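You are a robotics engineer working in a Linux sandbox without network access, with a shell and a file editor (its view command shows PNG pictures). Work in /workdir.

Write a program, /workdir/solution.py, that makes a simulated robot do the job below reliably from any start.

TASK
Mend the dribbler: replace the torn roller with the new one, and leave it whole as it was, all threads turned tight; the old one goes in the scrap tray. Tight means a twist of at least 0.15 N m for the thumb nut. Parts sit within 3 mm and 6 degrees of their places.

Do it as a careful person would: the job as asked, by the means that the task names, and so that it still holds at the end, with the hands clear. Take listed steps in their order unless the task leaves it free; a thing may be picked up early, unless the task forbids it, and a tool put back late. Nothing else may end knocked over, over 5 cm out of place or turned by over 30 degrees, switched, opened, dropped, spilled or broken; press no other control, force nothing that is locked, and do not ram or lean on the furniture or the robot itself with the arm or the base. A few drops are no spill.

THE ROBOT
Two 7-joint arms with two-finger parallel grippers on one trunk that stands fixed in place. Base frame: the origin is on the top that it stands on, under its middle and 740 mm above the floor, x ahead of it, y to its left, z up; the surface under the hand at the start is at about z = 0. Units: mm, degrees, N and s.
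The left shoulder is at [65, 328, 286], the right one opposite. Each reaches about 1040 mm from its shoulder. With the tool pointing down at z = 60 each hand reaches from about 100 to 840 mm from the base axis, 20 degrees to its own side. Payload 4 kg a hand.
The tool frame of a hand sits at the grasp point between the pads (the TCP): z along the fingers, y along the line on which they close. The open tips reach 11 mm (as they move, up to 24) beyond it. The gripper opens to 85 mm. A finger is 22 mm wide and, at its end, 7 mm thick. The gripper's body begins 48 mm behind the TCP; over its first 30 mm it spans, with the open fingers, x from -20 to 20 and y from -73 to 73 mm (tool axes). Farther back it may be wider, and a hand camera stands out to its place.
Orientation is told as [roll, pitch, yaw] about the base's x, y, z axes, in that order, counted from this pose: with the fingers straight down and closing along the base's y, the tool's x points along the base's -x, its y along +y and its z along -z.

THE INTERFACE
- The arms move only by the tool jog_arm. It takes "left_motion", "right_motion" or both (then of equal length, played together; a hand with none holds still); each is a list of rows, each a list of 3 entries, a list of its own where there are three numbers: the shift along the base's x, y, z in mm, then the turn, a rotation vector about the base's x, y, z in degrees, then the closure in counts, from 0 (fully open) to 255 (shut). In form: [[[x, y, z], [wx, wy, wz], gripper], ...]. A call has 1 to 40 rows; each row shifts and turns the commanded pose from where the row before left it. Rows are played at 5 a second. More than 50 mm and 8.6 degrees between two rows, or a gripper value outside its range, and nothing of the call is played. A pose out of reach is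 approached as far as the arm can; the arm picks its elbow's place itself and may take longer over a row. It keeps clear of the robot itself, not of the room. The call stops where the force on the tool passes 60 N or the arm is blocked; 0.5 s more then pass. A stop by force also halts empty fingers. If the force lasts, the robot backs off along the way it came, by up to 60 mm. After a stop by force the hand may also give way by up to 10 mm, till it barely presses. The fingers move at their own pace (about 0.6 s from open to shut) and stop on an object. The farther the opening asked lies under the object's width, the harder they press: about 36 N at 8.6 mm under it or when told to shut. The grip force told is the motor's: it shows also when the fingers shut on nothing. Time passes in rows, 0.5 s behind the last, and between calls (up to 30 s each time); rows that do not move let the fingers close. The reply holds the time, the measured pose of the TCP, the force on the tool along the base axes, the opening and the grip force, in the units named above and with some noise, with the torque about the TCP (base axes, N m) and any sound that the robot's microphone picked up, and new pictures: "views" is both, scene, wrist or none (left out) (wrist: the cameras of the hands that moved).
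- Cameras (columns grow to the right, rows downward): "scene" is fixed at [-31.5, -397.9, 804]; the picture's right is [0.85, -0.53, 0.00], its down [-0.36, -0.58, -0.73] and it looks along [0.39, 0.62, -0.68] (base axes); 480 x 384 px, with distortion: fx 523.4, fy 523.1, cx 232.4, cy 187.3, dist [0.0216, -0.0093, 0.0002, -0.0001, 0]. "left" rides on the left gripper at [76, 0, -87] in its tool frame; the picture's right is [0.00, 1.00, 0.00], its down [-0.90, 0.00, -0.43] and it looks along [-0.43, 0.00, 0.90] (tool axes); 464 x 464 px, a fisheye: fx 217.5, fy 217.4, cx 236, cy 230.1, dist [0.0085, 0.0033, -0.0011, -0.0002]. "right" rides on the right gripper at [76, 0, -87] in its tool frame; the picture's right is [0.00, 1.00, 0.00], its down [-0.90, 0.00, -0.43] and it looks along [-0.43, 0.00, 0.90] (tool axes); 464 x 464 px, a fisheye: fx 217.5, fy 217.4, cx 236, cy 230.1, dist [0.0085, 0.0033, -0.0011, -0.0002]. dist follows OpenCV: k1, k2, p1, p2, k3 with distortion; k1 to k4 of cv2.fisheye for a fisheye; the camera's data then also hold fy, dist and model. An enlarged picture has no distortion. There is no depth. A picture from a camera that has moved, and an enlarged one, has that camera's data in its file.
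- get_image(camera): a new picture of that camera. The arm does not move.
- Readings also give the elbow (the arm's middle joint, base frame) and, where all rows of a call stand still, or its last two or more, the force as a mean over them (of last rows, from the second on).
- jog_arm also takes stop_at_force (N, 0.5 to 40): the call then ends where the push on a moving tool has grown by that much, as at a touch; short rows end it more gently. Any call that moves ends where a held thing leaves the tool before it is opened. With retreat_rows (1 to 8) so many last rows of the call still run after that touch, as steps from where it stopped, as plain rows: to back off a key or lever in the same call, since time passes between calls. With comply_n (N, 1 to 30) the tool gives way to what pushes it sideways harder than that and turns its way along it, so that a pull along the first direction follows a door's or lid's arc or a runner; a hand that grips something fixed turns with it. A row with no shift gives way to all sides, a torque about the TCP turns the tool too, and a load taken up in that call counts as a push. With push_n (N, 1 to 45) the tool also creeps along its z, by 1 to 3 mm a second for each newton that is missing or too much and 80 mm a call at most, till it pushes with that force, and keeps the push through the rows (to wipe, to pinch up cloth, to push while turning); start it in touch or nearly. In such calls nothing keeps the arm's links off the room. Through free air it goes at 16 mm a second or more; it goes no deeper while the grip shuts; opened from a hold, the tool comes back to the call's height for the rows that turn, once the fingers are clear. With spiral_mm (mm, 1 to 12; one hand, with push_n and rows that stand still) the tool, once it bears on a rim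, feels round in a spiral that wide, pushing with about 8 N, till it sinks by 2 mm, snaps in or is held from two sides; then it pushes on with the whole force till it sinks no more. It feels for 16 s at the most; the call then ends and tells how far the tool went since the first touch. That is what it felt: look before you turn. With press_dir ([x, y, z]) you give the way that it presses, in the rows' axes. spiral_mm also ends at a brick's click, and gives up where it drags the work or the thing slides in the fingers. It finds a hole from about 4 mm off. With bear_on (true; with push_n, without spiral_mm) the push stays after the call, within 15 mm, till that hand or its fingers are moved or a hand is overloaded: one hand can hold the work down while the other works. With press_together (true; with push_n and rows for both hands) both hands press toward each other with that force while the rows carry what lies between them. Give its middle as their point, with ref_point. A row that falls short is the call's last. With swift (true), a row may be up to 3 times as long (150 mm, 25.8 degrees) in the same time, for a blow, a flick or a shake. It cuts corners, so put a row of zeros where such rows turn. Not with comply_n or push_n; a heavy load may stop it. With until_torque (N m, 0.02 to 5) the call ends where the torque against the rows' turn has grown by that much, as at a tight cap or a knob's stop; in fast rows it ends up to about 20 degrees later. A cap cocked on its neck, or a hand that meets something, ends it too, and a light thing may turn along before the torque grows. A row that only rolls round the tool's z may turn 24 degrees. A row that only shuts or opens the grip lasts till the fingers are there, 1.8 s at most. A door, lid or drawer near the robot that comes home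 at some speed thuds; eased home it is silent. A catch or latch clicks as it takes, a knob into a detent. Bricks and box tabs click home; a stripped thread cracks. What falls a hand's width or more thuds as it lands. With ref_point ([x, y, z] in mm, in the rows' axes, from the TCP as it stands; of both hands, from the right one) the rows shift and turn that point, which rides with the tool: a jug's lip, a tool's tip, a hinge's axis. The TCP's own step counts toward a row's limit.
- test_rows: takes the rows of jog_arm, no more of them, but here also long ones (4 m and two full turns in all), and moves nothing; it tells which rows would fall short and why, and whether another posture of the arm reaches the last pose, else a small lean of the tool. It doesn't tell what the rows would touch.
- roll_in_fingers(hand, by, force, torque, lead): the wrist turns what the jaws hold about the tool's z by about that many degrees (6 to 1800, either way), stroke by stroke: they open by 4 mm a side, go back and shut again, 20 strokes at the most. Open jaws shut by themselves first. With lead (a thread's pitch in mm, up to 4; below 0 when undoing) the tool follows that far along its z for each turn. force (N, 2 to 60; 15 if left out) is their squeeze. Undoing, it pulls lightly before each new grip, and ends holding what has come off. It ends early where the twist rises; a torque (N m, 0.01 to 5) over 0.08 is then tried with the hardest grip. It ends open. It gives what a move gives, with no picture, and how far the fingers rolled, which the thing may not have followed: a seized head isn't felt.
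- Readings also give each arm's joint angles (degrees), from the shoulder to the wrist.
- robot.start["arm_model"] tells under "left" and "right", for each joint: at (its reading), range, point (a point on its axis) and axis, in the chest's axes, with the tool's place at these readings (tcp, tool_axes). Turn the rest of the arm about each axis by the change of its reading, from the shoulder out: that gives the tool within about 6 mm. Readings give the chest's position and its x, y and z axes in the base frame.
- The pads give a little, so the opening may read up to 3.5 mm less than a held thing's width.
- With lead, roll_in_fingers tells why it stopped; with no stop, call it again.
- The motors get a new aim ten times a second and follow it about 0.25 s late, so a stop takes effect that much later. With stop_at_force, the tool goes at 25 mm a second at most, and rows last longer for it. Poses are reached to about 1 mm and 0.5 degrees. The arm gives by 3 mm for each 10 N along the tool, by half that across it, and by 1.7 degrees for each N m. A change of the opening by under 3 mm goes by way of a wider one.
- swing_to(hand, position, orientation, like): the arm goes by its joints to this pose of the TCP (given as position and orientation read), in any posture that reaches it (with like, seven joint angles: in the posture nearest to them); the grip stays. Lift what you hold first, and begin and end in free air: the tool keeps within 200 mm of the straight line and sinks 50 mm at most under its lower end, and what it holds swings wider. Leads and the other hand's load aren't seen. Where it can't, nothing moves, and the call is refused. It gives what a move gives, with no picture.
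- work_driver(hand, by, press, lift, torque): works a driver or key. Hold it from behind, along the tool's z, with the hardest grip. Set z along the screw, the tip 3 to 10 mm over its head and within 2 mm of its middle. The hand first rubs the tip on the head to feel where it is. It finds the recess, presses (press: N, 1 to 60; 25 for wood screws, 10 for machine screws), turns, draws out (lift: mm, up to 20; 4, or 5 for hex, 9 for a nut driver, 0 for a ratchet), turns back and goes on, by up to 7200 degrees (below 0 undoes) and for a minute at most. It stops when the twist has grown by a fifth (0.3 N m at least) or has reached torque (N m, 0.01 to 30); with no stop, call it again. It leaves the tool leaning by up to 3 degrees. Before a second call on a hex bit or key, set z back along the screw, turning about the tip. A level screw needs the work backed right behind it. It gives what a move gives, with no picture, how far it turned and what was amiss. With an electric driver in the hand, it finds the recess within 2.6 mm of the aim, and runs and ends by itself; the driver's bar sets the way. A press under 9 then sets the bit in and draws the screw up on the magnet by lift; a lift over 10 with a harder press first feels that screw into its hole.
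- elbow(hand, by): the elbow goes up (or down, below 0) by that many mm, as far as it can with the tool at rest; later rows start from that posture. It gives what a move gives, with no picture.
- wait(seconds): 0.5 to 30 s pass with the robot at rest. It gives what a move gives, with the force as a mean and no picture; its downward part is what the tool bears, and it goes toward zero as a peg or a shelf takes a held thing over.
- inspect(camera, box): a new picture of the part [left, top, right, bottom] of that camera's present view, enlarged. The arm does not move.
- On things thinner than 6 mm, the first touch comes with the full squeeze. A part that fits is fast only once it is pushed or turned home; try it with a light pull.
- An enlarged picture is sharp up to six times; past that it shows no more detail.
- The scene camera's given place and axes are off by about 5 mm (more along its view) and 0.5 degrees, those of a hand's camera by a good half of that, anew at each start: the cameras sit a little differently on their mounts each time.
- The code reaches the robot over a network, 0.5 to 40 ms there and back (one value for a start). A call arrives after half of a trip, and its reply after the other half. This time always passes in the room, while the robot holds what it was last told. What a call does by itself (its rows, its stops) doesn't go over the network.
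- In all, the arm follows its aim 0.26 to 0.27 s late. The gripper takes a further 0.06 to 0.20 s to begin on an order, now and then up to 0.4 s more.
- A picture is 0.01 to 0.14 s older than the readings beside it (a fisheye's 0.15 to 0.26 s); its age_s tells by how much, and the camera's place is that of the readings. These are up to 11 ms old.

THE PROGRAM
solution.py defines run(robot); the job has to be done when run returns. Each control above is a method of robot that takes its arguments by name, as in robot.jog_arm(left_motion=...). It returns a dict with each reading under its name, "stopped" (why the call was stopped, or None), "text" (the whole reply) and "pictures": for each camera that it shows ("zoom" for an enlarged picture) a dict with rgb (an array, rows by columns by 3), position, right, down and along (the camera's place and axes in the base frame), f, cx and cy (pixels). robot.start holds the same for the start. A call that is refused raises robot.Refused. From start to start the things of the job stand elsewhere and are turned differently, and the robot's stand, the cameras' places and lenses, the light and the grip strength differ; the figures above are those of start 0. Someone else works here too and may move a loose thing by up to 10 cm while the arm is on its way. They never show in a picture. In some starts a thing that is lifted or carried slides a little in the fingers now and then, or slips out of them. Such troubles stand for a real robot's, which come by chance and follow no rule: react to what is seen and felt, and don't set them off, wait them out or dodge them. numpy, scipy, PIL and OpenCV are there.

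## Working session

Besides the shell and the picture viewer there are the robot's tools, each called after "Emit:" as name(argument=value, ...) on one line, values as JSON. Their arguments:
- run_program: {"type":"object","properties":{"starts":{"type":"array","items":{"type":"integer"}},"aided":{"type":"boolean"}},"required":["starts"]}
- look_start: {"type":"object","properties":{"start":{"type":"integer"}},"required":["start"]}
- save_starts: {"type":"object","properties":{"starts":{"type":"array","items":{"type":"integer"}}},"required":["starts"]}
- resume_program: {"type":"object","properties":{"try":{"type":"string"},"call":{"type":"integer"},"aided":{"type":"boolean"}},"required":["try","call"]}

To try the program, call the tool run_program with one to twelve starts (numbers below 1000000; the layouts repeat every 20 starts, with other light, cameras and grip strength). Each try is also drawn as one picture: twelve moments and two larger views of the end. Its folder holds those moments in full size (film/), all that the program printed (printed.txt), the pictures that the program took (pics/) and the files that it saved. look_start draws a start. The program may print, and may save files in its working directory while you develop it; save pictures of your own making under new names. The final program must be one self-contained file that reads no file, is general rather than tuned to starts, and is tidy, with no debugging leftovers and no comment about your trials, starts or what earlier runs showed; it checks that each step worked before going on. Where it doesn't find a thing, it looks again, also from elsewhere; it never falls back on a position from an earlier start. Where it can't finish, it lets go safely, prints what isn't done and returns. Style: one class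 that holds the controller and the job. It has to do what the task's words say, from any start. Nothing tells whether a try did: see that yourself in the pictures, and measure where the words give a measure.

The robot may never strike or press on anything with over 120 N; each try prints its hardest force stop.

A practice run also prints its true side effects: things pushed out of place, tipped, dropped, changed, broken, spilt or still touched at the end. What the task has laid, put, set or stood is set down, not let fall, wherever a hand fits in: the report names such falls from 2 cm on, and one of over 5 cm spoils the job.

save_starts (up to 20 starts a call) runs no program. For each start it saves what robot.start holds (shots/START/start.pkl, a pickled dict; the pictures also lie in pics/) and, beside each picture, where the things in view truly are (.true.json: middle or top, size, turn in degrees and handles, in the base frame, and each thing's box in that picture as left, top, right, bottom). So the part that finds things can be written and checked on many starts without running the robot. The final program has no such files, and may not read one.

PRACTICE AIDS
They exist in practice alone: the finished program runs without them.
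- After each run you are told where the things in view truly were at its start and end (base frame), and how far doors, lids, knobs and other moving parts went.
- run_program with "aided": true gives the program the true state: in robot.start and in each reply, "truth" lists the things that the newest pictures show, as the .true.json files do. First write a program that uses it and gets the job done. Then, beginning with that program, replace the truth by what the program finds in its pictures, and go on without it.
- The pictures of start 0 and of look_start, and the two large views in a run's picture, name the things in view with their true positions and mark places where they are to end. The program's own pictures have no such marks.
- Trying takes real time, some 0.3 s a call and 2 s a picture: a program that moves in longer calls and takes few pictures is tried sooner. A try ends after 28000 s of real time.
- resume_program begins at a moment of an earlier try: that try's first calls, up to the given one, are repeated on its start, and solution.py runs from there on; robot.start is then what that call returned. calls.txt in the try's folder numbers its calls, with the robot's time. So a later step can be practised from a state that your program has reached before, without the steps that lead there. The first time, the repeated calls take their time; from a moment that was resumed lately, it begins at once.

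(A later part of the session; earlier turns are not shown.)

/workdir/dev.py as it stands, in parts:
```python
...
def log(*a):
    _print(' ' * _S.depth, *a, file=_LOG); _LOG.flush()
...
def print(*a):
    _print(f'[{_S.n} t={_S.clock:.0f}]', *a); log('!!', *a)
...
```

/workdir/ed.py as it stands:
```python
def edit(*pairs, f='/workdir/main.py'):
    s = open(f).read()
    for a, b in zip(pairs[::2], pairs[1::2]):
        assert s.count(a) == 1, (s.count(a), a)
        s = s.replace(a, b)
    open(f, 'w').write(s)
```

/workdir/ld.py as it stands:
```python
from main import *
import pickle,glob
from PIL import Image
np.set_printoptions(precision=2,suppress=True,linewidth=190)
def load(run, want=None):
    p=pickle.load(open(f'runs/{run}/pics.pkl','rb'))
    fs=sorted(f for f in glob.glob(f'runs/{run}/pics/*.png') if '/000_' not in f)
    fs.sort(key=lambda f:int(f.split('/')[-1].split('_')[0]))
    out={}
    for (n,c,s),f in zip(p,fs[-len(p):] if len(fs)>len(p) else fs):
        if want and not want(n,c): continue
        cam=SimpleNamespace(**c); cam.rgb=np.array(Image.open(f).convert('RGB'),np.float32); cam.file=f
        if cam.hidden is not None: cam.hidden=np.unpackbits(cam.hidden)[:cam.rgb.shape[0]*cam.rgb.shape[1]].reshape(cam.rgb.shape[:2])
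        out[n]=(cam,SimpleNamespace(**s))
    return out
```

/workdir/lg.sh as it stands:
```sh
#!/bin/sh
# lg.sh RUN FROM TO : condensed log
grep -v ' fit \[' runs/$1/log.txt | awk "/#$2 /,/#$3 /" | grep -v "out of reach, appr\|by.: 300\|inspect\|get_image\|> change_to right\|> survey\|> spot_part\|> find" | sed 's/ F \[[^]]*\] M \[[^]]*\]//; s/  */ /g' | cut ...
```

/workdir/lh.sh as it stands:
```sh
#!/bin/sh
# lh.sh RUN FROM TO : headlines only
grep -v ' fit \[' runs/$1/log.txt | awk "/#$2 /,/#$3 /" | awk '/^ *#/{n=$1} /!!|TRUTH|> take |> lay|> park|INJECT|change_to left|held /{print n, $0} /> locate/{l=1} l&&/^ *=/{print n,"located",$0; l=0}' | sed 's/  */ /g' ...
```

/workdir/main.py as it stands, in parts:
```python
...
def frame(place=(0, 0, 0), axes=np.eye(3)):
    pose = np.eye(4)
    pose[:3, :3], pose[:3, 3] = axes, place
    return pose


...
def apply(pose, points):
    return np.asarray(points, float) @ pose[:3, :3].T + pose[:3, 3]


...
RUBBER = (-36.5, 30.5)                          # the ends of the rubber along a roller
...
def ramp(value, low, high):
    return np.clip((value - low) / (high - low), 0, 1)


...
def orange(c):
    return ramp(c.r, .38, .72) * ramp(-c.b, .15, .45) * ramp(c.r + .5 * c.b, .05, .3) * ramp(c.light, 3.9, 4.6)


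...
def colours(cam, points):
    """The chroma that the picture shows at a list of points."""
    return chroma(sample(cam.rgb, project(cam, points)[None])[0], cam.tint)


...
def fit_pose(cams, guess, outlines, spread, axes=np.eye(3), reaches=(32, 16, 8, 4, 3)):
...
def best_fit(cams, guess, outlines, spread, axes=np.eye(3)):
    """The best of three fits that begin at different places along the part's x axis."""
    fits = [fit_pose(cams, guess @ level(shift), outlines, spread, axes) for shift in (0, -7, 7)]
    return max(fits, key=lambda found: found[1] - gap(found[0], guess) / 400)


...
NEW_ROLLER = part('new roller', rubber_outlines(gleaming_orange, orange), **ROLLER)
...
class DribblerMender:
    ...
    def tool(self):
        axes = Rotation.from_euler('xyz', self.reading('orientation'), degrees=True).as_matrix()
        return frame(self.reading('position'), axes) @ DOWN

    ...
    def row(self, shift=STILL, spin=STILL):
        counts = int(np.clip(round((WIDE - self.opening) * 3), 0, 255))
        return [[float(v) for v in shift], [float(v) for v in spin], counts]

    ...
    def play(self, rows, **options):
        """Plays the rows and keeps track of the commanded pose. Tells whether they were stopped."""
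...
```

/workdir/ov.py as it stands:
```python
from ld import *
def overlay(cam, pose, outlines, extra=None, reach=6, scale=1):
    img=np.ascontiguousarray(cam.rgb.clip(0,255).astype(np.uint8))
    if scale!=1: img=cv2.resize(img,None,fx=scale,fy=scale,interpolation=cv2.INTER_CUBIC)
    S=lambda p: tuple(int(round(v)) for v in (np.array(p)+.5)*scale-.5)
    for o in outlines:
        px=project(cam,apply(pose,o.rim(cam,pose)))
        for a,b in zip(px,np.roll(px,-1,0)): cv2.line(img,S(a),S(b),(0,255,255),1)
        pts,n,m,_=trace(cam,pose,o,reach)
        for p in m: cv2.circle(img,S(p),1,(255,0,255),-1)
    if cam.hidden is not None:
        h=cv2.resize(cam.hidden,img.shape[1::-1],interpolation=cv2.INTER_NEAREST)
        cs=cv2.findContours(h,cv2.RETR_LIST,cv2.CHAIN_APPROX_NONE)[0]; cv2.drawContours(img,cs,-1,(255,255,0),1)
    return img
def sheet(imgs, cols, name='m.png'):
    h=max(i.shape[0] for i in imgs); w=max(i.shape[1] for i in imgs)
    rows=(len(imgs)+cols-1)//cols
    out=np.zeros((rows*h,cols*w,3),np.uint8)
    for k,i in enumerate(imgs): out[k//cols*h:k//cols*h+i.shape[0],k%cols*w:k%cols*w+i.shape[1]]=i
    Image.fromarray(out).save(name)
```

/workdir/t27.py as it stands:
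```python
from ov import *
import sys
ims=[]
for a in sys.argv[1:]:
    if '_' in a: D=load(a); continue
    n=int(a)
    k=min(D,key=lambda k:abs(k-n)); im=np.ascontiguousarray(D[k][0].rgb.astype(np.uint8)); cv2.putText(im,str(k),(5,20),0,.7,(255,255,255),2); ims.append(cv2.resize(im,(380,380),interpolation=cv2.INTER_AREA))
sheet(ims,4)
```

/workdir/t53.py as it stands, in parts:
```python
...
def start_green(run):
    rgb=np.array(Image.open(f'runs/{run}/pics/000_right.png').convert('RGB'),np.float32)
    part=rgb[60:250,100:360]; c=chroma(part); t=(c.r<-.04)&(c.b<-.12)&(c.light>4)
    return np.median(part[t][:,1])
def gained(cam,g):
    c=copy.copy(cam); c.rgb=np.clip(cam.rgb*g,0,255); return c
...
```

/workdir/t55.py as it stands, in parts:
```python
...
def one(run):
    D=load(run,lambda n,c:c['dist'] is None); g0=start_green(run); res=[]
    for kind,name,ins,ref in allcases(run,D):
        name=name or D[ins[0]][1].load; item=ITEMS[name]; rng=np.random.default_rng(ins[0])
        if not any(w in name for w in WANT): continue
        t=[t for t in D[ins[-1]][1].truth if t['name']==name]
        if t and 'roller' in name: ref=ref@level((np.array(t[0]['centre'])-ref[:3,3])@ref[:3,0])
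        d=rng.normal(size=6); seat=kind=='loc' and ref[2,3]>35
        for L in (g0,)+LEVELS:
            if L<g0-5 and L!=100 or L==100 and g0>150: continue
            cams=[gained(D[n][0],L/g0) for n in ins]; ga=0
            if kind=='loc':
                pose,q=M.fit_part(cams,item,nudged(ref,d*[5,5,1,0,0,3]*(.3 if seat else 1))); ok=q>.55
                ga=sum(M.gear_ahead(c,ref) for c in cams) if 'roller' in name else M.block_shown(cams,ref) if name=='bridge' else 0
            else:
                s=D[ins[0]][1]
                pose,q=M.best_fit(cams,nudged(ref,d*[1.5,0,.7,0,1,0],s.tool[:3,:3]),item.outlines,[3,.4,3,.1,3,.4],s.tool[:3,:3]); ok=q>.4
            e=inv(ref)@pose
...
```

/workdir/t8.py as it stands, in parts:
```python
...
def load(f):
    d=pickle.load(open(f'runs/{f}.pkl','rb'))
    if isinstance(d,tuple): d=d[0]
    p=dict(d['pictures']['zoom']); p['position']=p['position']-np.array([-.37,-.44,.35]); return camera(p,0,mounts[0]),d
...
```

View /workdir/m.png

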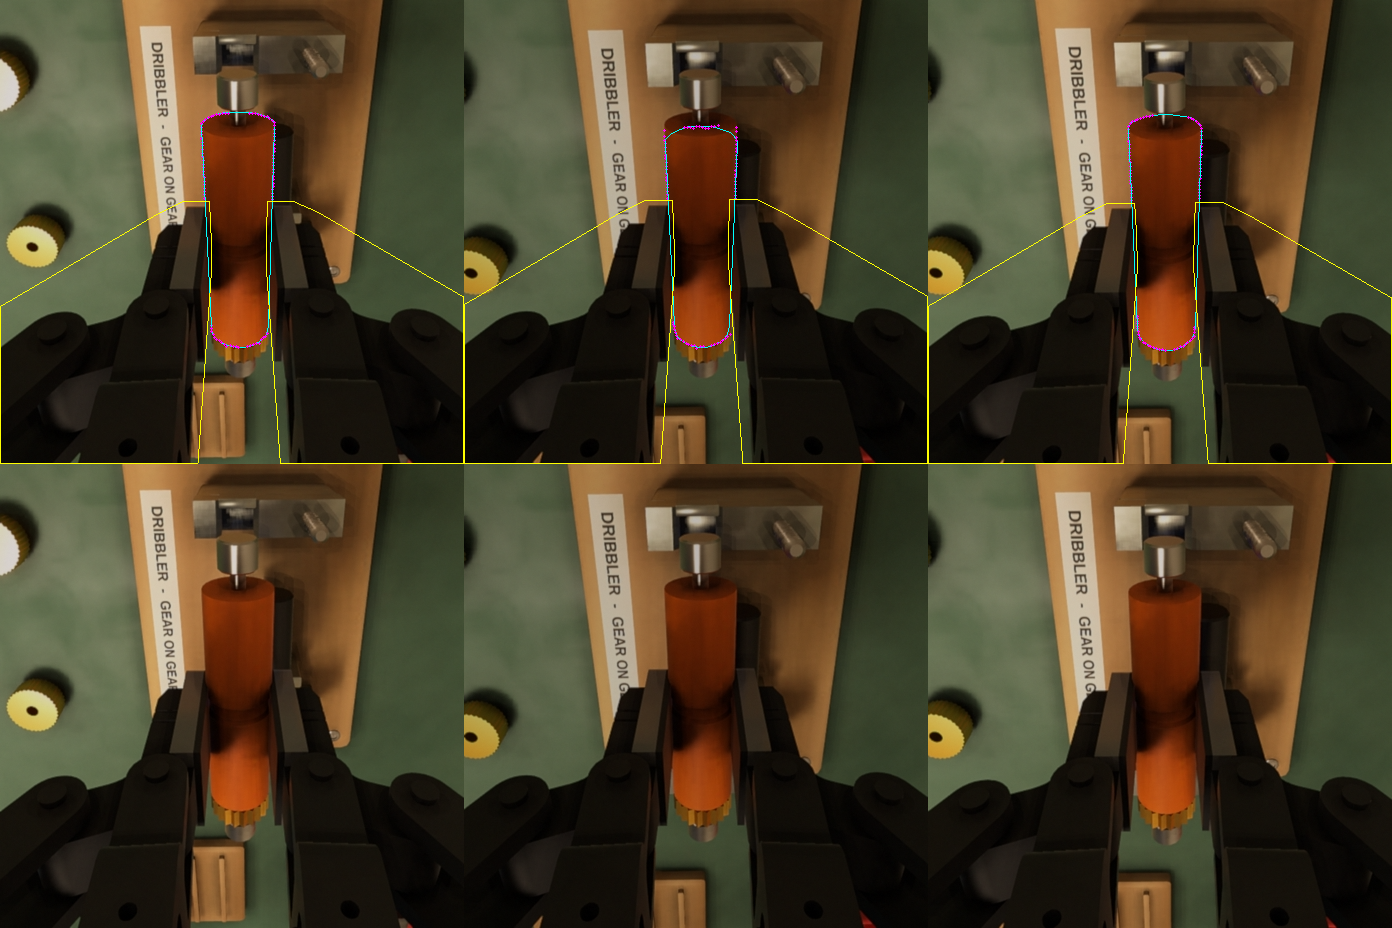

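```bash
cd /workdir && cat > t63.py <<'EOF'
from ov import *
import main as M, os, re
from multiprocessing import Pool
def one(run):
    L=open(f'runs/{run}/log.txt').read().split('\n'); ns=[]
    for i,l in enumerate(L):
        if '> measure_load' in l:
            ns+=[int(x.split()[0][1:]) for x in L[i+1:i+3] if ' inspect ' in x]
    D=load(run,lambda n,c:n in ns); out=[]
    for n,(cam,s) in D.items():
        t=[t for t in s.truth if t['name']==s.load or s.load=='bridge' and 'bridge' in t['name']]
        if not t: continue
        t=min(t,key=lambda t:norm(np.array(t['centre'])-s.tool[:3,3]))
        cam.rgb=cam.rgb.astype(np.uint8)
        out.append((run,n,cam,s,t))
    return out
runs=[r for r in sorted(os.listdir('runs')) if r[:3]>='046' and os.path.exists(f'runs/{r}/pics.pkl')]
with Pool(2) as p: H=sum(p.map(one,runs,1),[])
pickle.dump(H,open('held.pkl','wb'))
for run,n,cam,s,t in H:
    if s.load!='new roller': continue
    cam.rgb=cam.rgb.astype(np.float32)
    g=s.tool@s.held
    p,q=M.best_fit([cam],g,M.NEW_ROLLER.outlines,[3,.4,3,.1,3,.4],s.tool[:3,:3])
    p2,q2=M.fit_pose([cam],g,M.NEW_ROLLER.outlines,[3,.4,3,.1,3,.4],s.tool[:3,:3],(6,4,3))
    tr=frame(t['centre'],g[:3,:3])
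    eye=apply(inv(tr),cam.pose[:3,3])
    info=''
    if eye[0]<RUBBER[0]:
        pts=lambda r:[[RUBBER[0],r*np.sin(a),-r*np.cos(a)] for a in (-.9,-.7,.7,.9)]
        a,b=colours(cam,apply(p2,pts(6.5))),colours(cam,apply(p2,pts(13)))
        info=f'face r {a.r.mean():.2f} b {a.b.mean():.2f} l {a.light.mean():.2f} o {orange(a).mean():.2f} | behind r {b.r.mean():.2f} b {b.b.mean():.2f} l {b.light.mean():.2f} o {orange(b).mean():.2f}'
    print(run[2:],n,'guess',(inv(tr)@g)[:3,3].round(1),'fit',(inv(tr)@p)[:3,3].round(1),round(q,2),'near',(inv(tr)@p2)[:3,3].round(1),round(q2,2),info)
EOF
python3 t63.py
```

```text
6_start219 184 guess [ 0.2 -0.3  1.3] fit [ 1.1 -0.3  0.1] 0.83 near [ 1.1 -0.3  0.1] 0.83 face r 0.99 b -0.72 l 5.11 o 1.00 | behind r 0.41 b -0.18 l 5.22 o 0.03
6_start230 179 guess [ 1.1 -0.  -0.1] fit [ 0.6 -0.3 -0.8] 0.81 near [ 0.6 -0.3 -0.8] 0.82 
6_start231 180 guess [-0.3 -0.1  0.2] fit [-0.3  0.1 -0.6] 0.75 near [-0.2  0.1 -0.5] 0.74 
6_start269 181 guess [-0.1  0.   1.5] fit [ 1.1 -0.1  0.3] 0.71 near [ 1.1 -0.1  0.3] 0.71 face r 0.94 b -0.60 l 4.71 o 0.97 | behind r 0.45 b -0.18 l 5.08 o 0.02
6_start271 180 guess [ 0.3 -0.1  0.4] fit [ 0.1 -0.3 -0.2] 0.77 near [ 0.1 -0.3 -0.1] 0.75 
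6_start277 183 guess [-0.9  0.1 -0.7] fit [ 1.   0.2 -0.4] 0.63 near [ 1.1  0.2 -0.5] 0.64 face r 0.98 b -0.77 l 5.17 o 1.00 | behind r 0.35 b -0.16 l 5.17 o 0.00
6_start277 216 guess [ 0.6 -0.5  0.9] fit [ 0.2 -0.5 -0.4] 0.82 near [ 0.1 -0.5 -0.5] 0.8 
6_start279 177 guess [-0.7 -0.4 -0.2] fit [ 0.1 -0.2 -0.7] 0.84 near [ 0.1 -0.1 -0.8] 0.83 face r 0.97 b -0.66 l 4.84 o 1.00 | behind r 0.49 b -0.18 l 5.02 o 0.04
6_start283 214 guess [-0.1 -0.1  0.5] fit [ 1.1  0.  -0.1] 0.71 near [ 1.1  0.  -0.1] 0.71 face r 0.98 b -0.74 l 5.10 o 1.00 | behind r 0.38 b -0.19 l 5.20 o 0.03
6_start283 248 guess [ 0.2  0.3 -1.4] fit [ 0.2  0.4 -1. ] 0.76 near [ 0.2  0.4 -0.9] 0.75 face r 0.96 b -0.62 l 4.98 o 1.00 | behind r 0.44 b -0.17 l 5.32 o 0.03
6_start283 282 guess [-0.  -0.2 -0.1] fit [ 0.1 -0.2 -1.1] 0.89 near [ 0.2 -0.2 -1. ] 0.89 
6_start296 183 guess [ 0.6 -0.2 -0.1] fit [ 0.6 -0.  -0.9] 0.79 near [ 0.6 -0.  -0.9] 0.8 face r 0.95 b -0.74 l 5.14 o 1.00 | behind r 0.39 b -0.19 l 5.26 o 0.02
6_start40 208 guess [ 1.  -0.2  0.9] fit [ 0.9 -0.   0.2] 0.76 near [ 0.9 -0.   0.2] 0.76 
6_start42 195 guess [-0.5  0.5  0.8] fit [0.4 0.5 0.4] 0.79 near [0.4 0.5 0.3] 0.78 face r 0.93 b -0.67 l 5.18 o 1.00 | behind r 0.37 b -0.21 l 5.40 o 0.03
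6_start48 252 guess [ 1.3 -0.4  0.6] fit [ 0.8 -0.4  0.5] 0.81 near [ 0.7 -0.4  0.3] 0.81 
7_start219 206 guess [0.2 0.3 0.8] fit [ 1.1  0.4 -0.3] 0.76 near [ 1.1  0.4 -0.3] 0.76 face r 0.93 b -0.54 l 4.86 o 0.95 | behind r 0.45 b -0.17 l 5.32 o 0.02
7_start230 179 guess [-0.2 -0.   0.7] fit [-0.   0.2 -0.6] 0.78 near [ 0.1  0.2 -0.5] 0.76 
7_start231 181 guess [-0.4  0.   0.6] fit [-0.8  0.2 -0.3] 0.78 near [-0.8  0.2 -0.4] 0.78 
7_start269 180 guess [-0.2 -0.3  0.4] fit [ 0.2 -0.1  0.1] 0.78 near [ 0.3 -0.1  0. ] 0.78 face r 0.93 b -0.60 l 4.75 o 0.98 | behind r 0.45 b -0.17 l 5.12 o 0.02
7_start277 184 guess [-0.1 -0.3 -0.4] fit [ 0.5 -0.  -0.9] 0.8 near [ 0.4 -0.  -0.9] 0.78 face r 0.99 b -0.79 l 5.10 o 1.00 | behind r 0.44 b -0.18 l 5.16 o 0.03
7_start279 177 guess [0.8 0.1 0. ] fit [ 1.1  0.3 -0.6] 0.81 near [ 1.1  0.3 -0.5] 0.81 face r 0.99 b -0.68 l 4.91 o 1.00 | behind r 0.49 b -0.17 l 5.05 o 0.02
7_start283 227 guess [ 0.3 -0.1  0.2] fit [ 0.8  0.2 -0.6] 0.85 near [ 0.7  0.2 -0.7] 0.85 
7_start283 263 guess [ 0.1 -0.1  1.2] fit [ 0.3  0.2 -0.2] 0.82 near [ 0.3  0.2 -0.2] 0.82 
7_start296 177 guess [ 0.5  0.1 -0.1] fit [ 1.   0.3 -0.6] 0.83 near [ 1.   0.3 -0.6] 0.83 face r 0.95 b -0.74 l 5.12 o 1.00 | behind r 0.41 b -0.19 l 5.21 o 0.03
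7_start40 185 guess [-0.   0.5  0.9] fit [0.8 0.6 0.4] 0.76 near [0.8 0.6 0.4] 0.76 
7_start48 206 guess [-0.5 -0.4 -0.2] fit [ 0.1 -0.4 -0.4] 0.78 near [ 0.  -0.4 -0.5] 0.76 
8_start219 229 guess [-0.9  0.2  0.1] fit [ 0.3  0.2 -0.5] 0.74 near [ 0.3  0.2 -0.6] 0.73 face r 0.97 b -0.63 l 5.08 o 1.00 | behind r 0.38 b -0.17 l 5.34 o 0.02
8_start230 208 guess [-0.2  0.2 -0.5] fit [-0.   0.2 -1.2] 0.75 near [ 0.2  0.2 -0.9] 0.75 
8_start231 196 guess [ 0.1 -0.6  1.2] fit [ 0.3 -0.5  0.1] 0.73 near [-0.6 -0.5 -0.2] 0.68 
8_start269 208 guess [-1.1  0.2  1.3] fit [ 0.1  0.1 -0.3] 0.74 near [ 0.1  0.1 -0.3] 0.73 face r 0.94 b -0.56 l 4.77 o 1.00 | behind r 0.44 b -0.17 l 5.15 o 0.02
8_start271 192 guess [ 0.5 -0.1  0.1] fit [ 0.7 -0.  -0.3] 0.81 near [ 0.7 -0.  -0.3] 0.82 face r 0.86 b -0.46 l 4.38 o 0.62 | behind r 0.47 b -0.16 l 5.03 o 0.01
8_start277 230 guess [-0.1 -0.3  0. ] fit [ 0.4 -0.4 -0.2] 0.78 near [ 0.5 -0.4 -0.1] 0.76 
8_start279 231 guess [ 1.1 -0.6  0.3] fit [ 1.1 -0.5 -0.1] 0.88 near [ 1.1 -0.5 -0.1] 0.87 face r 0.96 b -0.65 l 4.91 o 1.00 | behind r 0.47 b -0.18 l 5.16 o 0.03
8_start283 230 guess [-0.7 -0.4  0.1] fit [ 0.3 -0.5 -0.1] 0.84 near [ 0.3 -0.5 -0.2] 0.84 
8_start296 229 guess [0.8 0.5 1.5] fit [ 0.6  0.6 -0.9] 0.69 near [ 0.6  0.5 -1. ] 0.68 face r 0.96 b -0.76 l 5.13 o 1.00 | behind r 0.37 b -0.19 l 5.20 o 0.03
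8_start40 256 guess [0.6 0.  0.3] fit [ 0.9  0.2 -0.3] 0.8 near [ 0.9  0.2 -0.3] 0.79 face r 0.98 b -0.71 l 4.46 o 0.80 | behind r 0.50 b -0.18 l 4.71 o 0.02
8_start40 294 guess [ 0.1 -0.4  0.3] fit [ 4.9 -0.3 -2.5] 0.65 near [ 0.5 -0.2 -0.6] 0.68 face r 0.94 b -0.43 l 3.98 o 0.14 | behind r 0.49 b -0.18 l 4.56 o 0.02
8_start40 332 guess [-0.7  0.6  0.7] fit [0.3 0.7 0.3] 0.75 near [0.3 0.7 0.2] 0.75 face r 0.96 b -0.61 l 4.25 o 0.50 | behind r 0.50 b -0.18 l 4.66 o 0.02
8_start42 268 guess [-1.1  0.3  0.8] fit [ 0.   0.3 -0.5] 0.71 near [ 0.   0.3 -0.5] 0.71 face r 0.96 b -0.76 l 5.08 o 1.00 | behind r 0.36 b -0.20 l 5.26 o 0.03
8_start48 201 guess [ 0.2 -0.  -0.3] fit [ 1.1  0.  -0.4] 0.77 near [ 1.   0.  -0.5] 0.76 
```

```bash
cd /workdir && cp main.py main_v9a.py && cat > e35.py <<'EOF'
from ed import edit
edit('''    return ramp(c.r, .38, .72) * ramp(-c.b, .15, .45) * ramp(c.r + .5 * c.b, .05, .3) * ramp(c.light, 3.9, 4.6)
''', '''    vivid = ramp(c.light + .6 * ramp(c.r, .7, .9), 3.9, 4.6)
    return ramp(c.r, .38, .72) * ramp(-c.b, .15, .45) * ramp(c.r + .5 * c.b, .05, .3) * vivid
''',
'''            along = seat[:3, 0] * swing / 8
            wiggle = [self.row(along)] * 8 + [self.row(-along)] * 16 + [self.row(along)] * 8
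            self.play([self.row()] * 3 + wiggle, push_n=3)
''', '''            miss, along = (goal[:3, 3] - self.tool()[:3, 3]) * [1, 1, 0], seat[:3, 0] * swing / 8
            wiggle = [self.row(along)] * 8 + [self.row(-along)] * 16 + [self.row(along)] * 8
            self.play([self.row(miss / 3)] * 3 + wiggle, push_n=3)
''')
EOF
python3 e35.py && cat > t64.py <<'EOF'
from ov import *
import main as M, main_v9a as O
from t53 import gained, start_green
H=pickle.load(open('held.pkl','rb'))
rng=np.random.default_rng(0)
for L in (0,60,80,100,185,205):
    E={M:[],O:[]}
    for run,n,cam,s,t in H:
        if s.load!='new roller': continue
        cam.rgb=cam.rgb.astype(np.float32); g0=start_green(run)
        if L and L<g0 and g0>150: continue
        c=gained(cam,(L or g0)/g0); g=s.tool@s.held; tr=frame(t['centre'],g[:3,:3])
        for m in (M,O):
            p,q=m.best_fit([c],g,m.NEW_ROLLER.outlines,[3,.4,3,.1,3,.4],s.tool[:3,:3])
            E[m].append((norm((inv(tr)@p)[:3,3]),q))
    for m in (O,M):
        a=np.array(E[m]); print(L,m.__name__,len(a),'err',np.median(a[:,0]).round(1),np.sort(a[:,0])[-4:].round(1),'q',np.median(a[:,1]).round(2),a[:,1].min().round(2))
print(sorted({(round(float(start_green(r))),r[9:]) for r,*_ in H}))
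EOF
python3 t64.py
```

```text
0 main_v9a 40 err 1.0 [1.2 1.3 1.3 5.5] q 0.78 0.63
0 main 40 err 0.9 [1.2 1.2 1.2 1.3] q 0.81 0.64
60 main_v9a 14 err 1.0 [1.4 1.5 1.5 6.1] q 0.74 0.39
60 main 14 err 1.2 [1.3 1.3 1.7 6. ] q 0.8 0.68
80 main_v9a 14 err 0.9 [1.3 1.5 5.1 5.6] q 0.81 0.47
80 main 14 err 0.9 [1.2 1.2 1.3 1.5] q 0.81 0.75
100 main_v9a 14 err 0.9 [1.2 1.3 1.8 5.7] q 0.8 0.66
100 main 14 err 0.9 [1.2 1.2 1.3 1.5] q 0.83 0.77
185 main_v9a 37 err 0.9 [1.3 1.3 1.3 2.3] q 0.79 0.66
185 main 37 err 0.9 [1.3 1.3 1.3 2.3] q 0.8 0.64
205 main_v9a 40 err 0.9 [1.3 1.3 1.4 1.8] q 0.77 0.62
205 main 40 err 0.9 [1.3 1.3 1.4 1.9] q 0.77 0.61
[(106, '40'), (114, '279'), (125, '230'), (131, '231'), (164, '271'), (170, '277'), (176, '283'), (181, '219'), (181, '269'), (181, '296'), (183, '42'), (204, '48')]
```

```bash
cd /workdir && sed -i 's/^LEVELS=.*/LEVELS=(100,205)/' t55.py && sed -i 's/if L<g0-5 and L!=100 or L==100 and g0>150: continue/if L<g0-5 and L!=80 or L==80 and g0>150: continue/; s/^LEVELS=.*/LEVELS=(80,205)/' t55.py && (time python3 t55.py main_v9a roller) 2>&1 | cut -c1-250; (time python3 t55.py main roller) 2>&1 | cut -c1-250; cat t59.py | head -40
```

```text
held new roller
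     0: ok 40/40 bad 1 e 0.6/5.1 q 0.78/0.64 g 0.00 [('40',294,(5.1),0,0.64)]
    80: ok 14/14 bad 2 e 1.0/5.7 q 0.81/0.49 g 0.00 [('40',294,(4.9),0,0.49),('40',332,(5.7),4,0.56)]
   205: ok 40/40 bad 2 e 0.8/2.7 q 0.77/0.61 g 0.00 [('296',229,(2.7),5,0.66),('40',294,(1.8),4,0.75)]
loc new roller
     0: ok 49/49 bad 0 e 0.3/1.8 q 0.99/0.93 g 0.40 []
    80: ok 15/15 bad 0 e 0.4/0.8 q 0.98/0.88 g 0.67 []
   205: ok 49/49 bad 0 e 0.4/1.5 q 1.00/0.90 g 0.46 []
loc torn roller
     0: ok 9/9 bad 1 e 0.2/7.1 q 0.89/0.83 g 0.03 [('40',168,(7.1),0,0.96)]
    80: ok 4/4 bad 1 e 0.2/7.2 q 0.88/0.85 g 0.02 [('40',168,(7.2),0,0.94)]
   205: ok 9/9 bad 1 e 0.4/7.5 q 0.89/0.85 g 0.13 [('40',168,(7.5),0,0.94)]
seat new roller
     0: ok 43/43 bad 0 e 0.3/1.1 q 0.95/0.91 g 0.69 []
    80: ok 13/13 bad 0 e 0.3/1.3 q 0.95/0.94 g 0.71 []
   205: ok 43/43 bad 0 e 0.3/1.1 q 0.95/0.92 g 0.73 []
seat torn roller
     0: ok 1/1 bad 0 e 1.1/1.1 q 0.93/0.93 g 0.50 []
   205: ok 1/1 bad 0 e 1.1/1.1 q 0.93/0.93 g 0.53 []

real	0m27.702s
user	0m52.661s
sys	0m0.904s
held new roller
     0: ok 40/40 bad 1 e 0.6/1.6 q 0.81/0.64 g 0.00 [('40',294,(1.6),4,0.79)]
    80: ok 14/14 bad 1 e 0.7/1.6 q 0.82/0.74 g 0.00 [('40',294,(1.6),4,0.74)]
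   205: ok 40/40 bad 2 e 0.8/2.7 q 0.77/0.61 g 0.00 [('296',229,(2.7),5,0.66),('40',294,(1.8),4,0.75)]
loc new roller
     0: ok 49/49 bad 0 e 0.3/1.9 q 1.00/0.94 g 0.40 []
    80: ok 15/15 bad 0 e 0.4/0.8 q 0.99/0.93 g 0.67 []
   205: ok 49/49 bad 0 e 0.4/1.5 q 1.00/0.88 g 0.46 []
loc torn roller
     0: ok 9/9 bad 1 e 0.2/7.1 q 0.89/0.83 g 0.03 [('40',168,(7.1),0,0.96)]
    80: ok 4/4 bad 1 e 0.2/7.2 q 0.88/0.85 g 0.02 [('40',168,(7.2),0,0.94)]
   205: ok 9/9 bad 1 e 0.4/7.5 q 0.89/0.85 g 0.13 [('40',168,(7.5),0,0.94)]
seat new roller
     0: ok 43/43 bad 0 e 0.3/1.1 q 0.95/0.91 g 0.69 []
    80: ok 13/13 bad 0 e 0.4/1.2 q 0.95/0.94 g 0.71 []
   205: ok 43/43 bad 0 e 0.3/1.1 q 0.95/0.92 g 0.73 []
seat torn roller
     0: ok 1/1 bad 0 e 1.1/1.1 q 0.93/0.93 g 0.50 []
   205: ok 1/1 bad 0 e 1.1/1.1 q 0.93/0.93 g 0.53 []

real	0m28.039s
user	0m54.168s
sys	0m0.621s
from t52 import *
import os
from ov import sheet
T=collections.Counter(); ims=[]
for run in [r for r in sorted(os.listdir('runs')) if r[:3]>='046' and os.path.exists(f'runs/{r}/pics.pkl')]:
    D=load(run,lambda n,c:c['dist'] is not None); g0=start_green(run)
    for n,(cam,s) in D.items():
        if s.dribbler is None or s.load: continue
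        t=[t for t in s.truth if t['name']=='new roller']; b=[t for t in s.truth if 'bridge' in t['name']]
        for L in (0,205):
            v=from_above(gained(cam,(L or g0)/g0)); ps=[p for _,p in sightings(v,NEW_ROLLER)]
            d=spot_dribbler(v)
            if d is not None and (gap(d,s.dribbler)>15 or abs(wrap(heading(d)-heading(s.dribbler)))>15): print('false dribbler',run,n,L,d[:2,3])
            false=[p[:2,3].round() for p in ps if not t or gap(p,level(*t[0]['centre']))>25]
            if false: print('false',run[9:],n,L,false,t and t[0]['centre'])
            if t and t[0]['centre'][2]<25 and v.seen[cells(np.array(t[0]['centre']))] and gap(s.tool,s.dribbler)<130:
                e=min([gap(p,level(*t[0]['centre'])) for p in ps]+[99]); T[L,e<25]+=1
                if e>=25:
                    print('miss',run[9:],n,L); i,j=cells(np.array(t[0]['centre'])); crop=lambda a: a[i-50:i+50,j-50:j+50]
                    ims+=[cv2.resize(x,None,fx=2.5,fy=2.5) for x in (crop(sample(v.cam.rgb,project(cam,GRID))).astype(np.uint8),np.repeat((crop(glaring_orange(v.c))*255).astype(np.uint8)[...,None],3,2))]
print(T)
if ims: sheet(ims[:24],6)
```

```bash
cd /workdir && python3 t59.py 2>&1 | tail -20 | cut -c1-200; python3 t60.py 2>&1 | cut -c1-200 | grep -v "185\|220"; ./lh.sh 048_start40 148 205; python3 t27.py 048_start40 168 171 176 190
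```

```text
miss 279 6 205
miss 279 26 205
miss 279 71 205
miss 219 28 205
miss 279 6 205
miss 279 26 205
miss 279 71 205
miss 219 7 205
miss 219 28 205
miss 219 73 205
miss 279 6 205
miss 279 26 205
miss 279 71 205
miss 296 151 0
miss 296 151 205
miss 296 159 0
miss 296 159 205
miss 42 247 0
miss 42 247 205
Counter({(0, np.True_): 258, (205, np.True_): 243, (205, False): 18, (0, False): 3})
('-held torn', 0) 31 [(-0.72, '42', 217), (-0.72, '231', 151), (-0.72, '269', 153), (-0.75, '231', 152)]
('-held torn', 205) 31 [(-0.61, '40', 180), (-0.64, '40', 157), (-0.7, '231', 151), (-0.71, '269', 153)]
('-still q bridge', 0) 71 [(-0.48, '277', 276), (-0.84, '277', 244), (-0.84, '231', 206), (-0.84, '42', 248)]
('-still q bridge', 205) 71 [(-0.48, '277', 276), (-0.67, '231', 206), (-0.78, '269', 209), (-0.8, '230', 208)]
('-still q new roller', 0) 52 [(-0.76, '271', 186), (-0.78, '219', 173), (-0.79, '283', 242), (-0.82, '40', 288)]
('-still q new roller', 205) 52 [(-0.74, '271', 186), (-0.77, '219', 173), (-0.78, '283', 242), (-0.8, '279', 171)]
('-still q thumb nut', 0) 83 [(-0.0, '42', 418), (-0.0, '40', 364), (-0.0, '271', 443), (-0.0, '271', 395)]
('-still q thumb nut', 205) 83 [(-0.0, '42', 418), (-0.0, '40', 364), (-0.0, '271', 443), (-0.0, '271', 395)]
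('-still q torn roller', 0) 9 [(-0.5, '40', 200), (-0.54, '40', 176), (-0.74, '230', 174), (-0.76, '283', 175)]
('-still q torn roller', 205) 9 [(-0.39, '40', 200), (-0.44, '40', 176), (-0.76, '230', 174), (-0.76, '219', 174)]
('-tray fit', 0) 31 [(-0.81, '48', 151), (-0.81, '219', 180), (-0.87, '296', 178), (-0.88, '42', 217)]
('-tray fit', 205) 31 [(-0.62, '231', 151), (-0.63, '279', 203), (-0.73, '230', 151), (-0.75, '231', 152)]
('false nuts', 0) 101 [(1.0, '48', 271), (0.0, '48', 416), (0.0, '48', 345), (0.0, '48', 326)]
('false nuts', 205) 101 [(2.0, '231', 261), (2.0, '231', 225), (1.0, '48', 271), (1.0, '40', 379)]
('ground', 0) 98 [(0.19, '40', 139), (0.18, '231', 137), (0.16, '231', 137), (0.16, '230', 137)]
('ground', 205) 98 [(0.33, '231', 137), (0.3, '231', 137), (0.26, '40', 139), (0.26, '230', 137)]
('still gap bridge', 0) 71 [(4.97, '277', 276), (0.73, '277', 244), (0.71, '230', 130), (0.67, '48', 304)]
('still gap bridge', 205) 71 [(4.96, '277', 276), (0.73, '277', 244), (0.73, '231', 209), (0.7, '230', 130)]
('still gap new roller', 0) 52 [(3.25, '271', 186), (3.19, '219', 173), (3.11, '283', 242), (2.03, '277', 177)]
('still gap new roller', 205) 52 [(3.05, '283', 242), (3.01, '219', 173), (2.75, '271', 186), (2.04, '277', 177)]
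('still gap thumb nut', 0) 83 [(2.24, '279', 124), (0.75, '296', 381), (0.68, '40', 317), (0.56, '283', 394)]
('still gap thumb nut', 205) 83 [(3.74, '279', 124), (0.66, '40', 317), (0.54, '283', 394), (0.45, '42', 360)]
('still gap torn roller', 0) 9 [(5.29, '40', 176), (0.95, '279', 197), (0.86, '40', 200), (0.54, '283', 175)]
('still gap torn roller', 205) 9 [(5.26, '40', 176), (0.94, '279', 197), (0.89, '40', 200), (0.52, '219', 174)]
#150 !! INJECTED drop of torn roller row 14 of 19
#152 !! Trying again: the torn roller slipped out of the fingers.
#156 > take torn roller [349.06 99.91 40. ] [ 0. 0. -90.] [349.06 99.91 57. ] [ 0. 0. -90.]
#171 located = [427.99 -82.55 30.08] [ 0. 21.74 -91.12]
#171 TRUTH torn roller [428.0, -89.0, 27.0] -91.0 25
#176 !! Trying again: the torn roller has moved.
#180 > take torn roller [349.06 99.91 40. ] [ 0. 0. -90.] [349.06 99.91 57. ] [ 0. 0. -90.]
#195 located = [427.5 -90.09 28.36] [ 0. 22.9 -90.99]
#195 TRUTH torn roller [428.0, -89.0, 27.0] -91.0 25
#200 > take torn roller [427.5 -90.09 28.36] [ 0. 22.9 -90.99] [433.12 -76.29 54.57] [ 16. -22.9 89.01]
```

View /workdir/m.png

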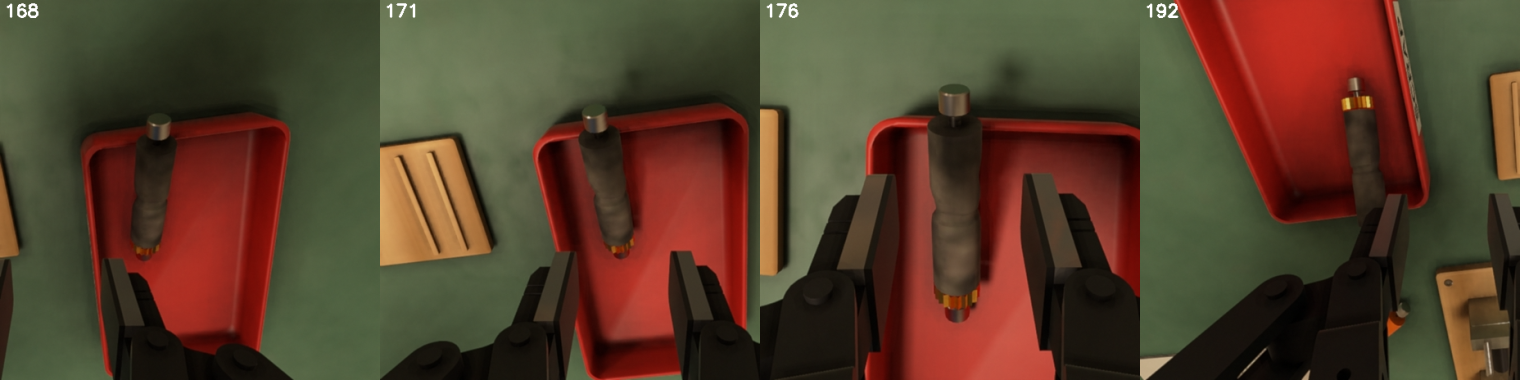

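```bash
cd /workdir && cp main.py /tmp/keep.py && cp main_v9a.py main.py && python3 t59.py 2>&1 | tr '\n' ';' | cut -c1-900; cp /tmp/keep.py main.py; echo; python3 t59.py 2>&1 | tr '\n' ';' | cut -c1-900; sed -i 's/sheet(ims\[:24\],6)/sheet(ims[-24:],6)/' t59.py; python3 t59.py >/dev/null; grep -n vivid main.py
```

```text
miss 219 7 205;miss 219 28 205;miss 279 6 205;miss 279 26 205;miss 279 71 205;miss 219 28 205;miss 279 6 205;miss 279 26 205;miss 279 71 205;miss 219 7 205;miss 219 28 205;miss 219 73 205;miss 279 6 205;miss 279 26 205;miss 279 71 205;miss 296 151 0;miss 296 151 205;miss 296 159 0;miss 296 159 205;miss 42 247 0;miss 42 247 205;Counter({(0, np.True_): 258, (205, np.True_): 243, (205, False): 18, (0, False): 3});

miss 219 7 205;miss 219 28 205;miss 279 6 205;miss 279 26 205;miss 279 71 205;miss 219 28 205;miss 279 6 205;miss 279 26 205;miss 279 71 205;miss 219 7 205;miss 219 28 205;miss 219 73 205;miss 279 6 205;miss 279 26 205;miss 279 71 205;miss 296 151 0;miss 296 151 205;miss 296 159 0;miss 296 159 205;miss 42 247 0;miss 42 247 205;Counter({(0, np.True_): 258, (205, np.True_): 243, (205, False): 18, (0, False): 3});
209:    vivid = ramp(c.light + .6 * ramp(c.r, .7, .9), 3.9, 4.6)
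210:    return ramp(c.r, .38, .72) * ramp(-c.b, .15, .45) * ramp(c.r + .5 * c.b, .05, .3) * vivid
```

View /workdir/m.png

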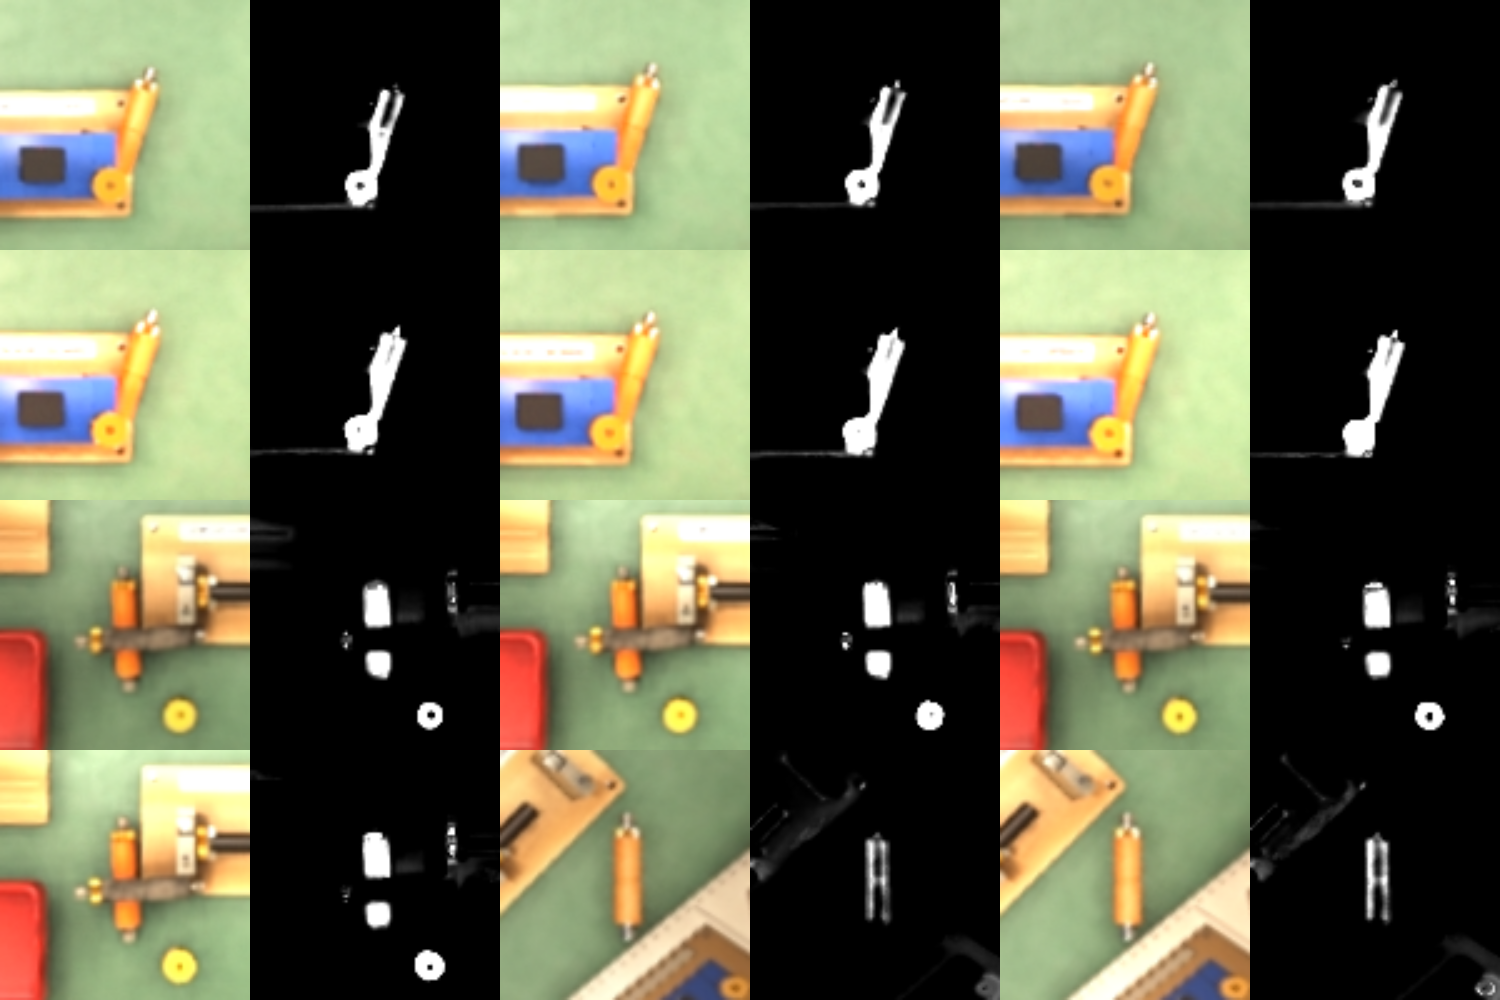

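```bash
cd /workdir && ./lg.sh 048_start42 244 262 150; ./lh.sh 048_start42 262 533; echo; ./lh.sh 048_start277 258 340
```

```text
 #244 451 1r [364.8, -18.3, 86.0] [-5.9, 0.2, -169.0] w 0.0 j7 -13.1 ez 640 
 !! Trying again: the new roller slipped out of the fingers.
 > seat_new_roller
 > fetch new roller [ 317.73 -106.81 40. ] [ 0. 0. -44.95] [ 317.73 -106.81 40. ] [ 0. 0. -44.95]
 #245 452 3r [364.4, -17.7, 116.2] [-6.0, 0.3, -169.0] w 0.0 j7 -15.3 ez 653 
 #246 456 19r [387.8, -105.8, 330.8] [-0.2, 0.0, 54.5] w 85.1 j7 -143.9 ez 689 
 #248 458 5r [487.4, -206.0, 330.7] [0.0, -0.1, 45.3] w 85.1 j7 -130.3 ez 664 
 = [378.3 -12.42 9. ] [0. 0. 0.]
 = [378.3 -12.42 9. ] [0. 0. 0.]
 > plan_grasp new roller [378.3 -12.42 9. ] [0. 0. 0.] [ 317.73 -106.81 40. ] [ 0. 0. -44.95]
 #250 test_rows every row is in reach
 = [378.3 -12.42 26. ] [ 0. 0. 180.] 32 new roller
 > pick_up new roller [378.3 -12.42 9. ] [0. 0. 0.] [ 317.73 -106.81 40. ] [ 0. 0. -44.95]
 > plan_grasp new roller [378.3 -12.42 9. ] [0. 0. 0.] [ 317.73 -106.81 40. ] [ 0. 0. -44.95]
 #251 test_rows every row is in reach
 = [378.3 -12.42 26. ] [ 0. 0. 180.] 32 new roller
 > locate new roller . [378.3 -12.42 106. ] [ 0. 0. 180.]
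 #252 463 18r [376.9, -67.7, 115.2] [-0.2, -0.1, -179.8] w 31.5 j7 -27.0 ez 654 
 #253 464 2r [376.9, -67.6, 115.5] [-0.3, -0.1, -179.9] w 31.5 j7 -27.0 ez 656 
 #255 466 3r [377.4, -11.6, 115.5] [-0.2, -0.1, -179.8] w 31.5 j7 -31.8 ez 640 
 #256 466 2r [377.4, -11.7, 115.5] [-0.3, -0.1, -179.9] w 31.5 j7 -31.7 ez 640 
 = [371.76 -10.72 10.17] [ 0. -0.2 -179.78]
 TRUTH new roller [371.0, -11.0, 9.0] -180.0 45
 > plan_grasp new roller [371.76 -10.72 10.17] [ 0. -0.2 -179.78] [ 317.73 -106.81 40. ] [ 0. 0. -44.95]
 #258 test_rows every row is in reach
 = [371.82 -10.72 27.17] [ 0. -0.2 -179.78] 32 new roller
 #259 468 2r [370.8, -10.9, 97.4] [-0.2, -0.1, -179.9] w 31.5 j7 -31.7 ez 635 
 #260 469 2r [372.5, -11.8, 71.1] [0.0, -0.3, -179.4] w 31.5 j7 -30.2 ez 621 
 #261 470 2r [372.7, -11.9, 70.9] [0.0, -0.3, -179.4] w 31.5 j7 -30.2 ez 619 
#262 > take new roller [371.76 -10.72 10.17] [ 0. -0.2 -179.78] [371.82 -10.72 27.17] [ 0. -0.2 -179.78]
#268 held [-0.81 0.1 17.51] [0. 0.53 0.18] world [ 317.24 -108.71 84.39] [ -0. 0.53 -45.48]
#268 TRUTH new roller [317.0, -109.0, 85.0] -45.0 46
#281 located = [ 318.24 -106.88 39.65] [ -0. 0.14 -45.03]
#281 TRUTH new roller [318.0, -106.0, 40.0] -45.0 36
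#291 located = [ 340.4 -399.72 1.17] [-0.41 1.2 -0.13]
#291 TRUTH bearing bridge [340.0, -400.0, 13.0] -90.0 0
#296 > take bridge [ 340.4 -399.72 1.17] [-0.41 1.2 -0.13] [ 341.13 -399.48 36.16] [ 0.41 -1.2 179.87]
#302 held [ 0.74 0.01 35.12] [ -0.02 -0.53 179.81] world [ 326.61 -100.52 79.29] [ 0.11 -1.03 45.19]
#302 TRUTH bearing bridge [326.0, -101.0, 91.0] -45.0 1
#313 located = [325.11 -99.66 46.62] [-0.06 -0.03 45.02]
#313 TRUTH bearing bridge [325.0, -100.0, 58.0] -45.0 0
#324 located = [ 340.52 -239.69 0.42] [ 0.06 -0.42 86.51]
#324 TRUTH thumb nut [176.0, -14.0, 7.0] 167.0 180
#324 TRUTH thumb nut [340.0, -240.0, 7.0] -162.0 0
#329 > take thumb nut [ 340.52 -239.69 0.42] [ 0.06 -0.42 86.51] [ 340.53 -239.76 27.92] [ 0. 0. 90.]
#334 held [ 0.75 0.5 28.49] [-0.04 -1.48 3.6 ] world [ 340.15 -238.45 24.31] [ 0.14 -1.47 86.5 ]
#334 TRUTH thumb nut [176.0, -14.0, 7.0] 167.0 180
#334 TRUTH thumb nut [341.0, -239.0, 32.0] -163.0 1
#338 #338 574 5r {'push_n': 8, 'spiral_mm': 4} [365.8, -121.3, 90.8] [0.1, 0.5, 106.1] F [-0.83, -0.49, 6.09] M [0.01, 0.01, -0.01] w 23.3 j7 -106.0 e
#338 >> stopped in row 5 (right hand): it sank and bears again, or is held from two sides; the commanded pose is now the measured one
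#413 located = [176.72 -14.17 15.14] [ 0.15 -1.28 153.96]
#413 TRUTH thumb nut [176.0, -14.0, 7.0] 167.0 180
#413 TRUTH thumb nut [366.0, -123.0, 62.0] -179.0 0
#418 > take thumb nut [176.72 -14.17 15.14] [ 0.15 -1.28 153.96] [180.18 -14.1 28.16] [ 0. -25. 180.]
#421 > park
#425 > lay [209.78 -7.07 21.96] [-1.22 59.99 90. ]
#440 located = [209.82 -19.1 11.86] [-31.35 -89.88 -58.14]
#440 TRUTH thumb nut [210.0, -26.0, 12.0] 0.0 90
#440 TRUTH thumb nut [366.0, -123.0, 62.0] -179.0 0
#445 > take thumb nut [209.82 -19.1 11.86] [-31.35 -89.88 -58.14] [209.93 -31.94 29.94] [ -0. -12. 90.51]
#448 > park
#452 > lay [209.91 -7.49 22.26] [ 0.06 60. 90.51]
#468 located = [211.69 -18.45 0.53] [ 0.46 -0.37 59.39]
#468 TRUTH thumb nut [212.0, -19.0, 7.0] -74.0 0
#468 TRUTH thumb nut [366.0, -123.0, 62.0] -179.0 0
#473 > take thumb nut [211.69 -18.45 0.53] [ 0.46 -0.37 59.39] [211.73 -18.53 28.03] [ 0. 0. 105.]
#478 held [ 0.74 -0.1 26.56] [-0.78 -0.78 45.7 ] world [211.33 -18.26 25.74] [ 0.93 -0.78 59.4 ]
#478 TRUTH thumb nut [212.0, -19.0, 33.0] -74.0 1
#478 TRUTH thumb nut [366.0, -123.0, 62.0] -179.0 0

#259 !! INJECTED drop of bridge row 7 of 12
#261 !! Trying again: the bridge slipped out of the fingers.
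#271 located = [207.34 31.36 25.72] [ -0.19 -0.14 -167.67]
#271 TRUTH bearing bridge [207.0, 31.0, 13.0] -78.0 180
#276 > take bridge [207.34 31.36 25.72] [ -0.19 -0.14 -167.67] [197.58 76.25 44.47] [ -0.19 -0.14 -167.67]
#279 > park
#285 > lay [176.67 -56.11 39.21] [ 0.02 50.04 -32.67]
#301 located = [191.35 -8.79 24.35] [ -0.02 -49.04 147.01]
#301 TRUTH bearing bridge [183.0, -4.0, 16.0] 57.0 130
#306 > take bridge [191.35 -8.79 24.35] [ -0.02 -49.04 147.01] [162.83 9.73 27.67] [ 0.01 -40.96 -33.01]
#309 > park
#313 > lay [139.28 142.04 44.64] [-0.14 60. 11.99]
#329 located = [118.29 138.14 0.75] [ 0.16 0.1 -168.06]
#329 TRUTH bearing bridge [118.0, 138.0, 13.0] 102.0 0
#335 > take bridge [118.29 138.14 0.75] [ 0.16 0.1 -168.06] [118.22 138.22 35.75] [-0.16 -0.1 11.94]
```

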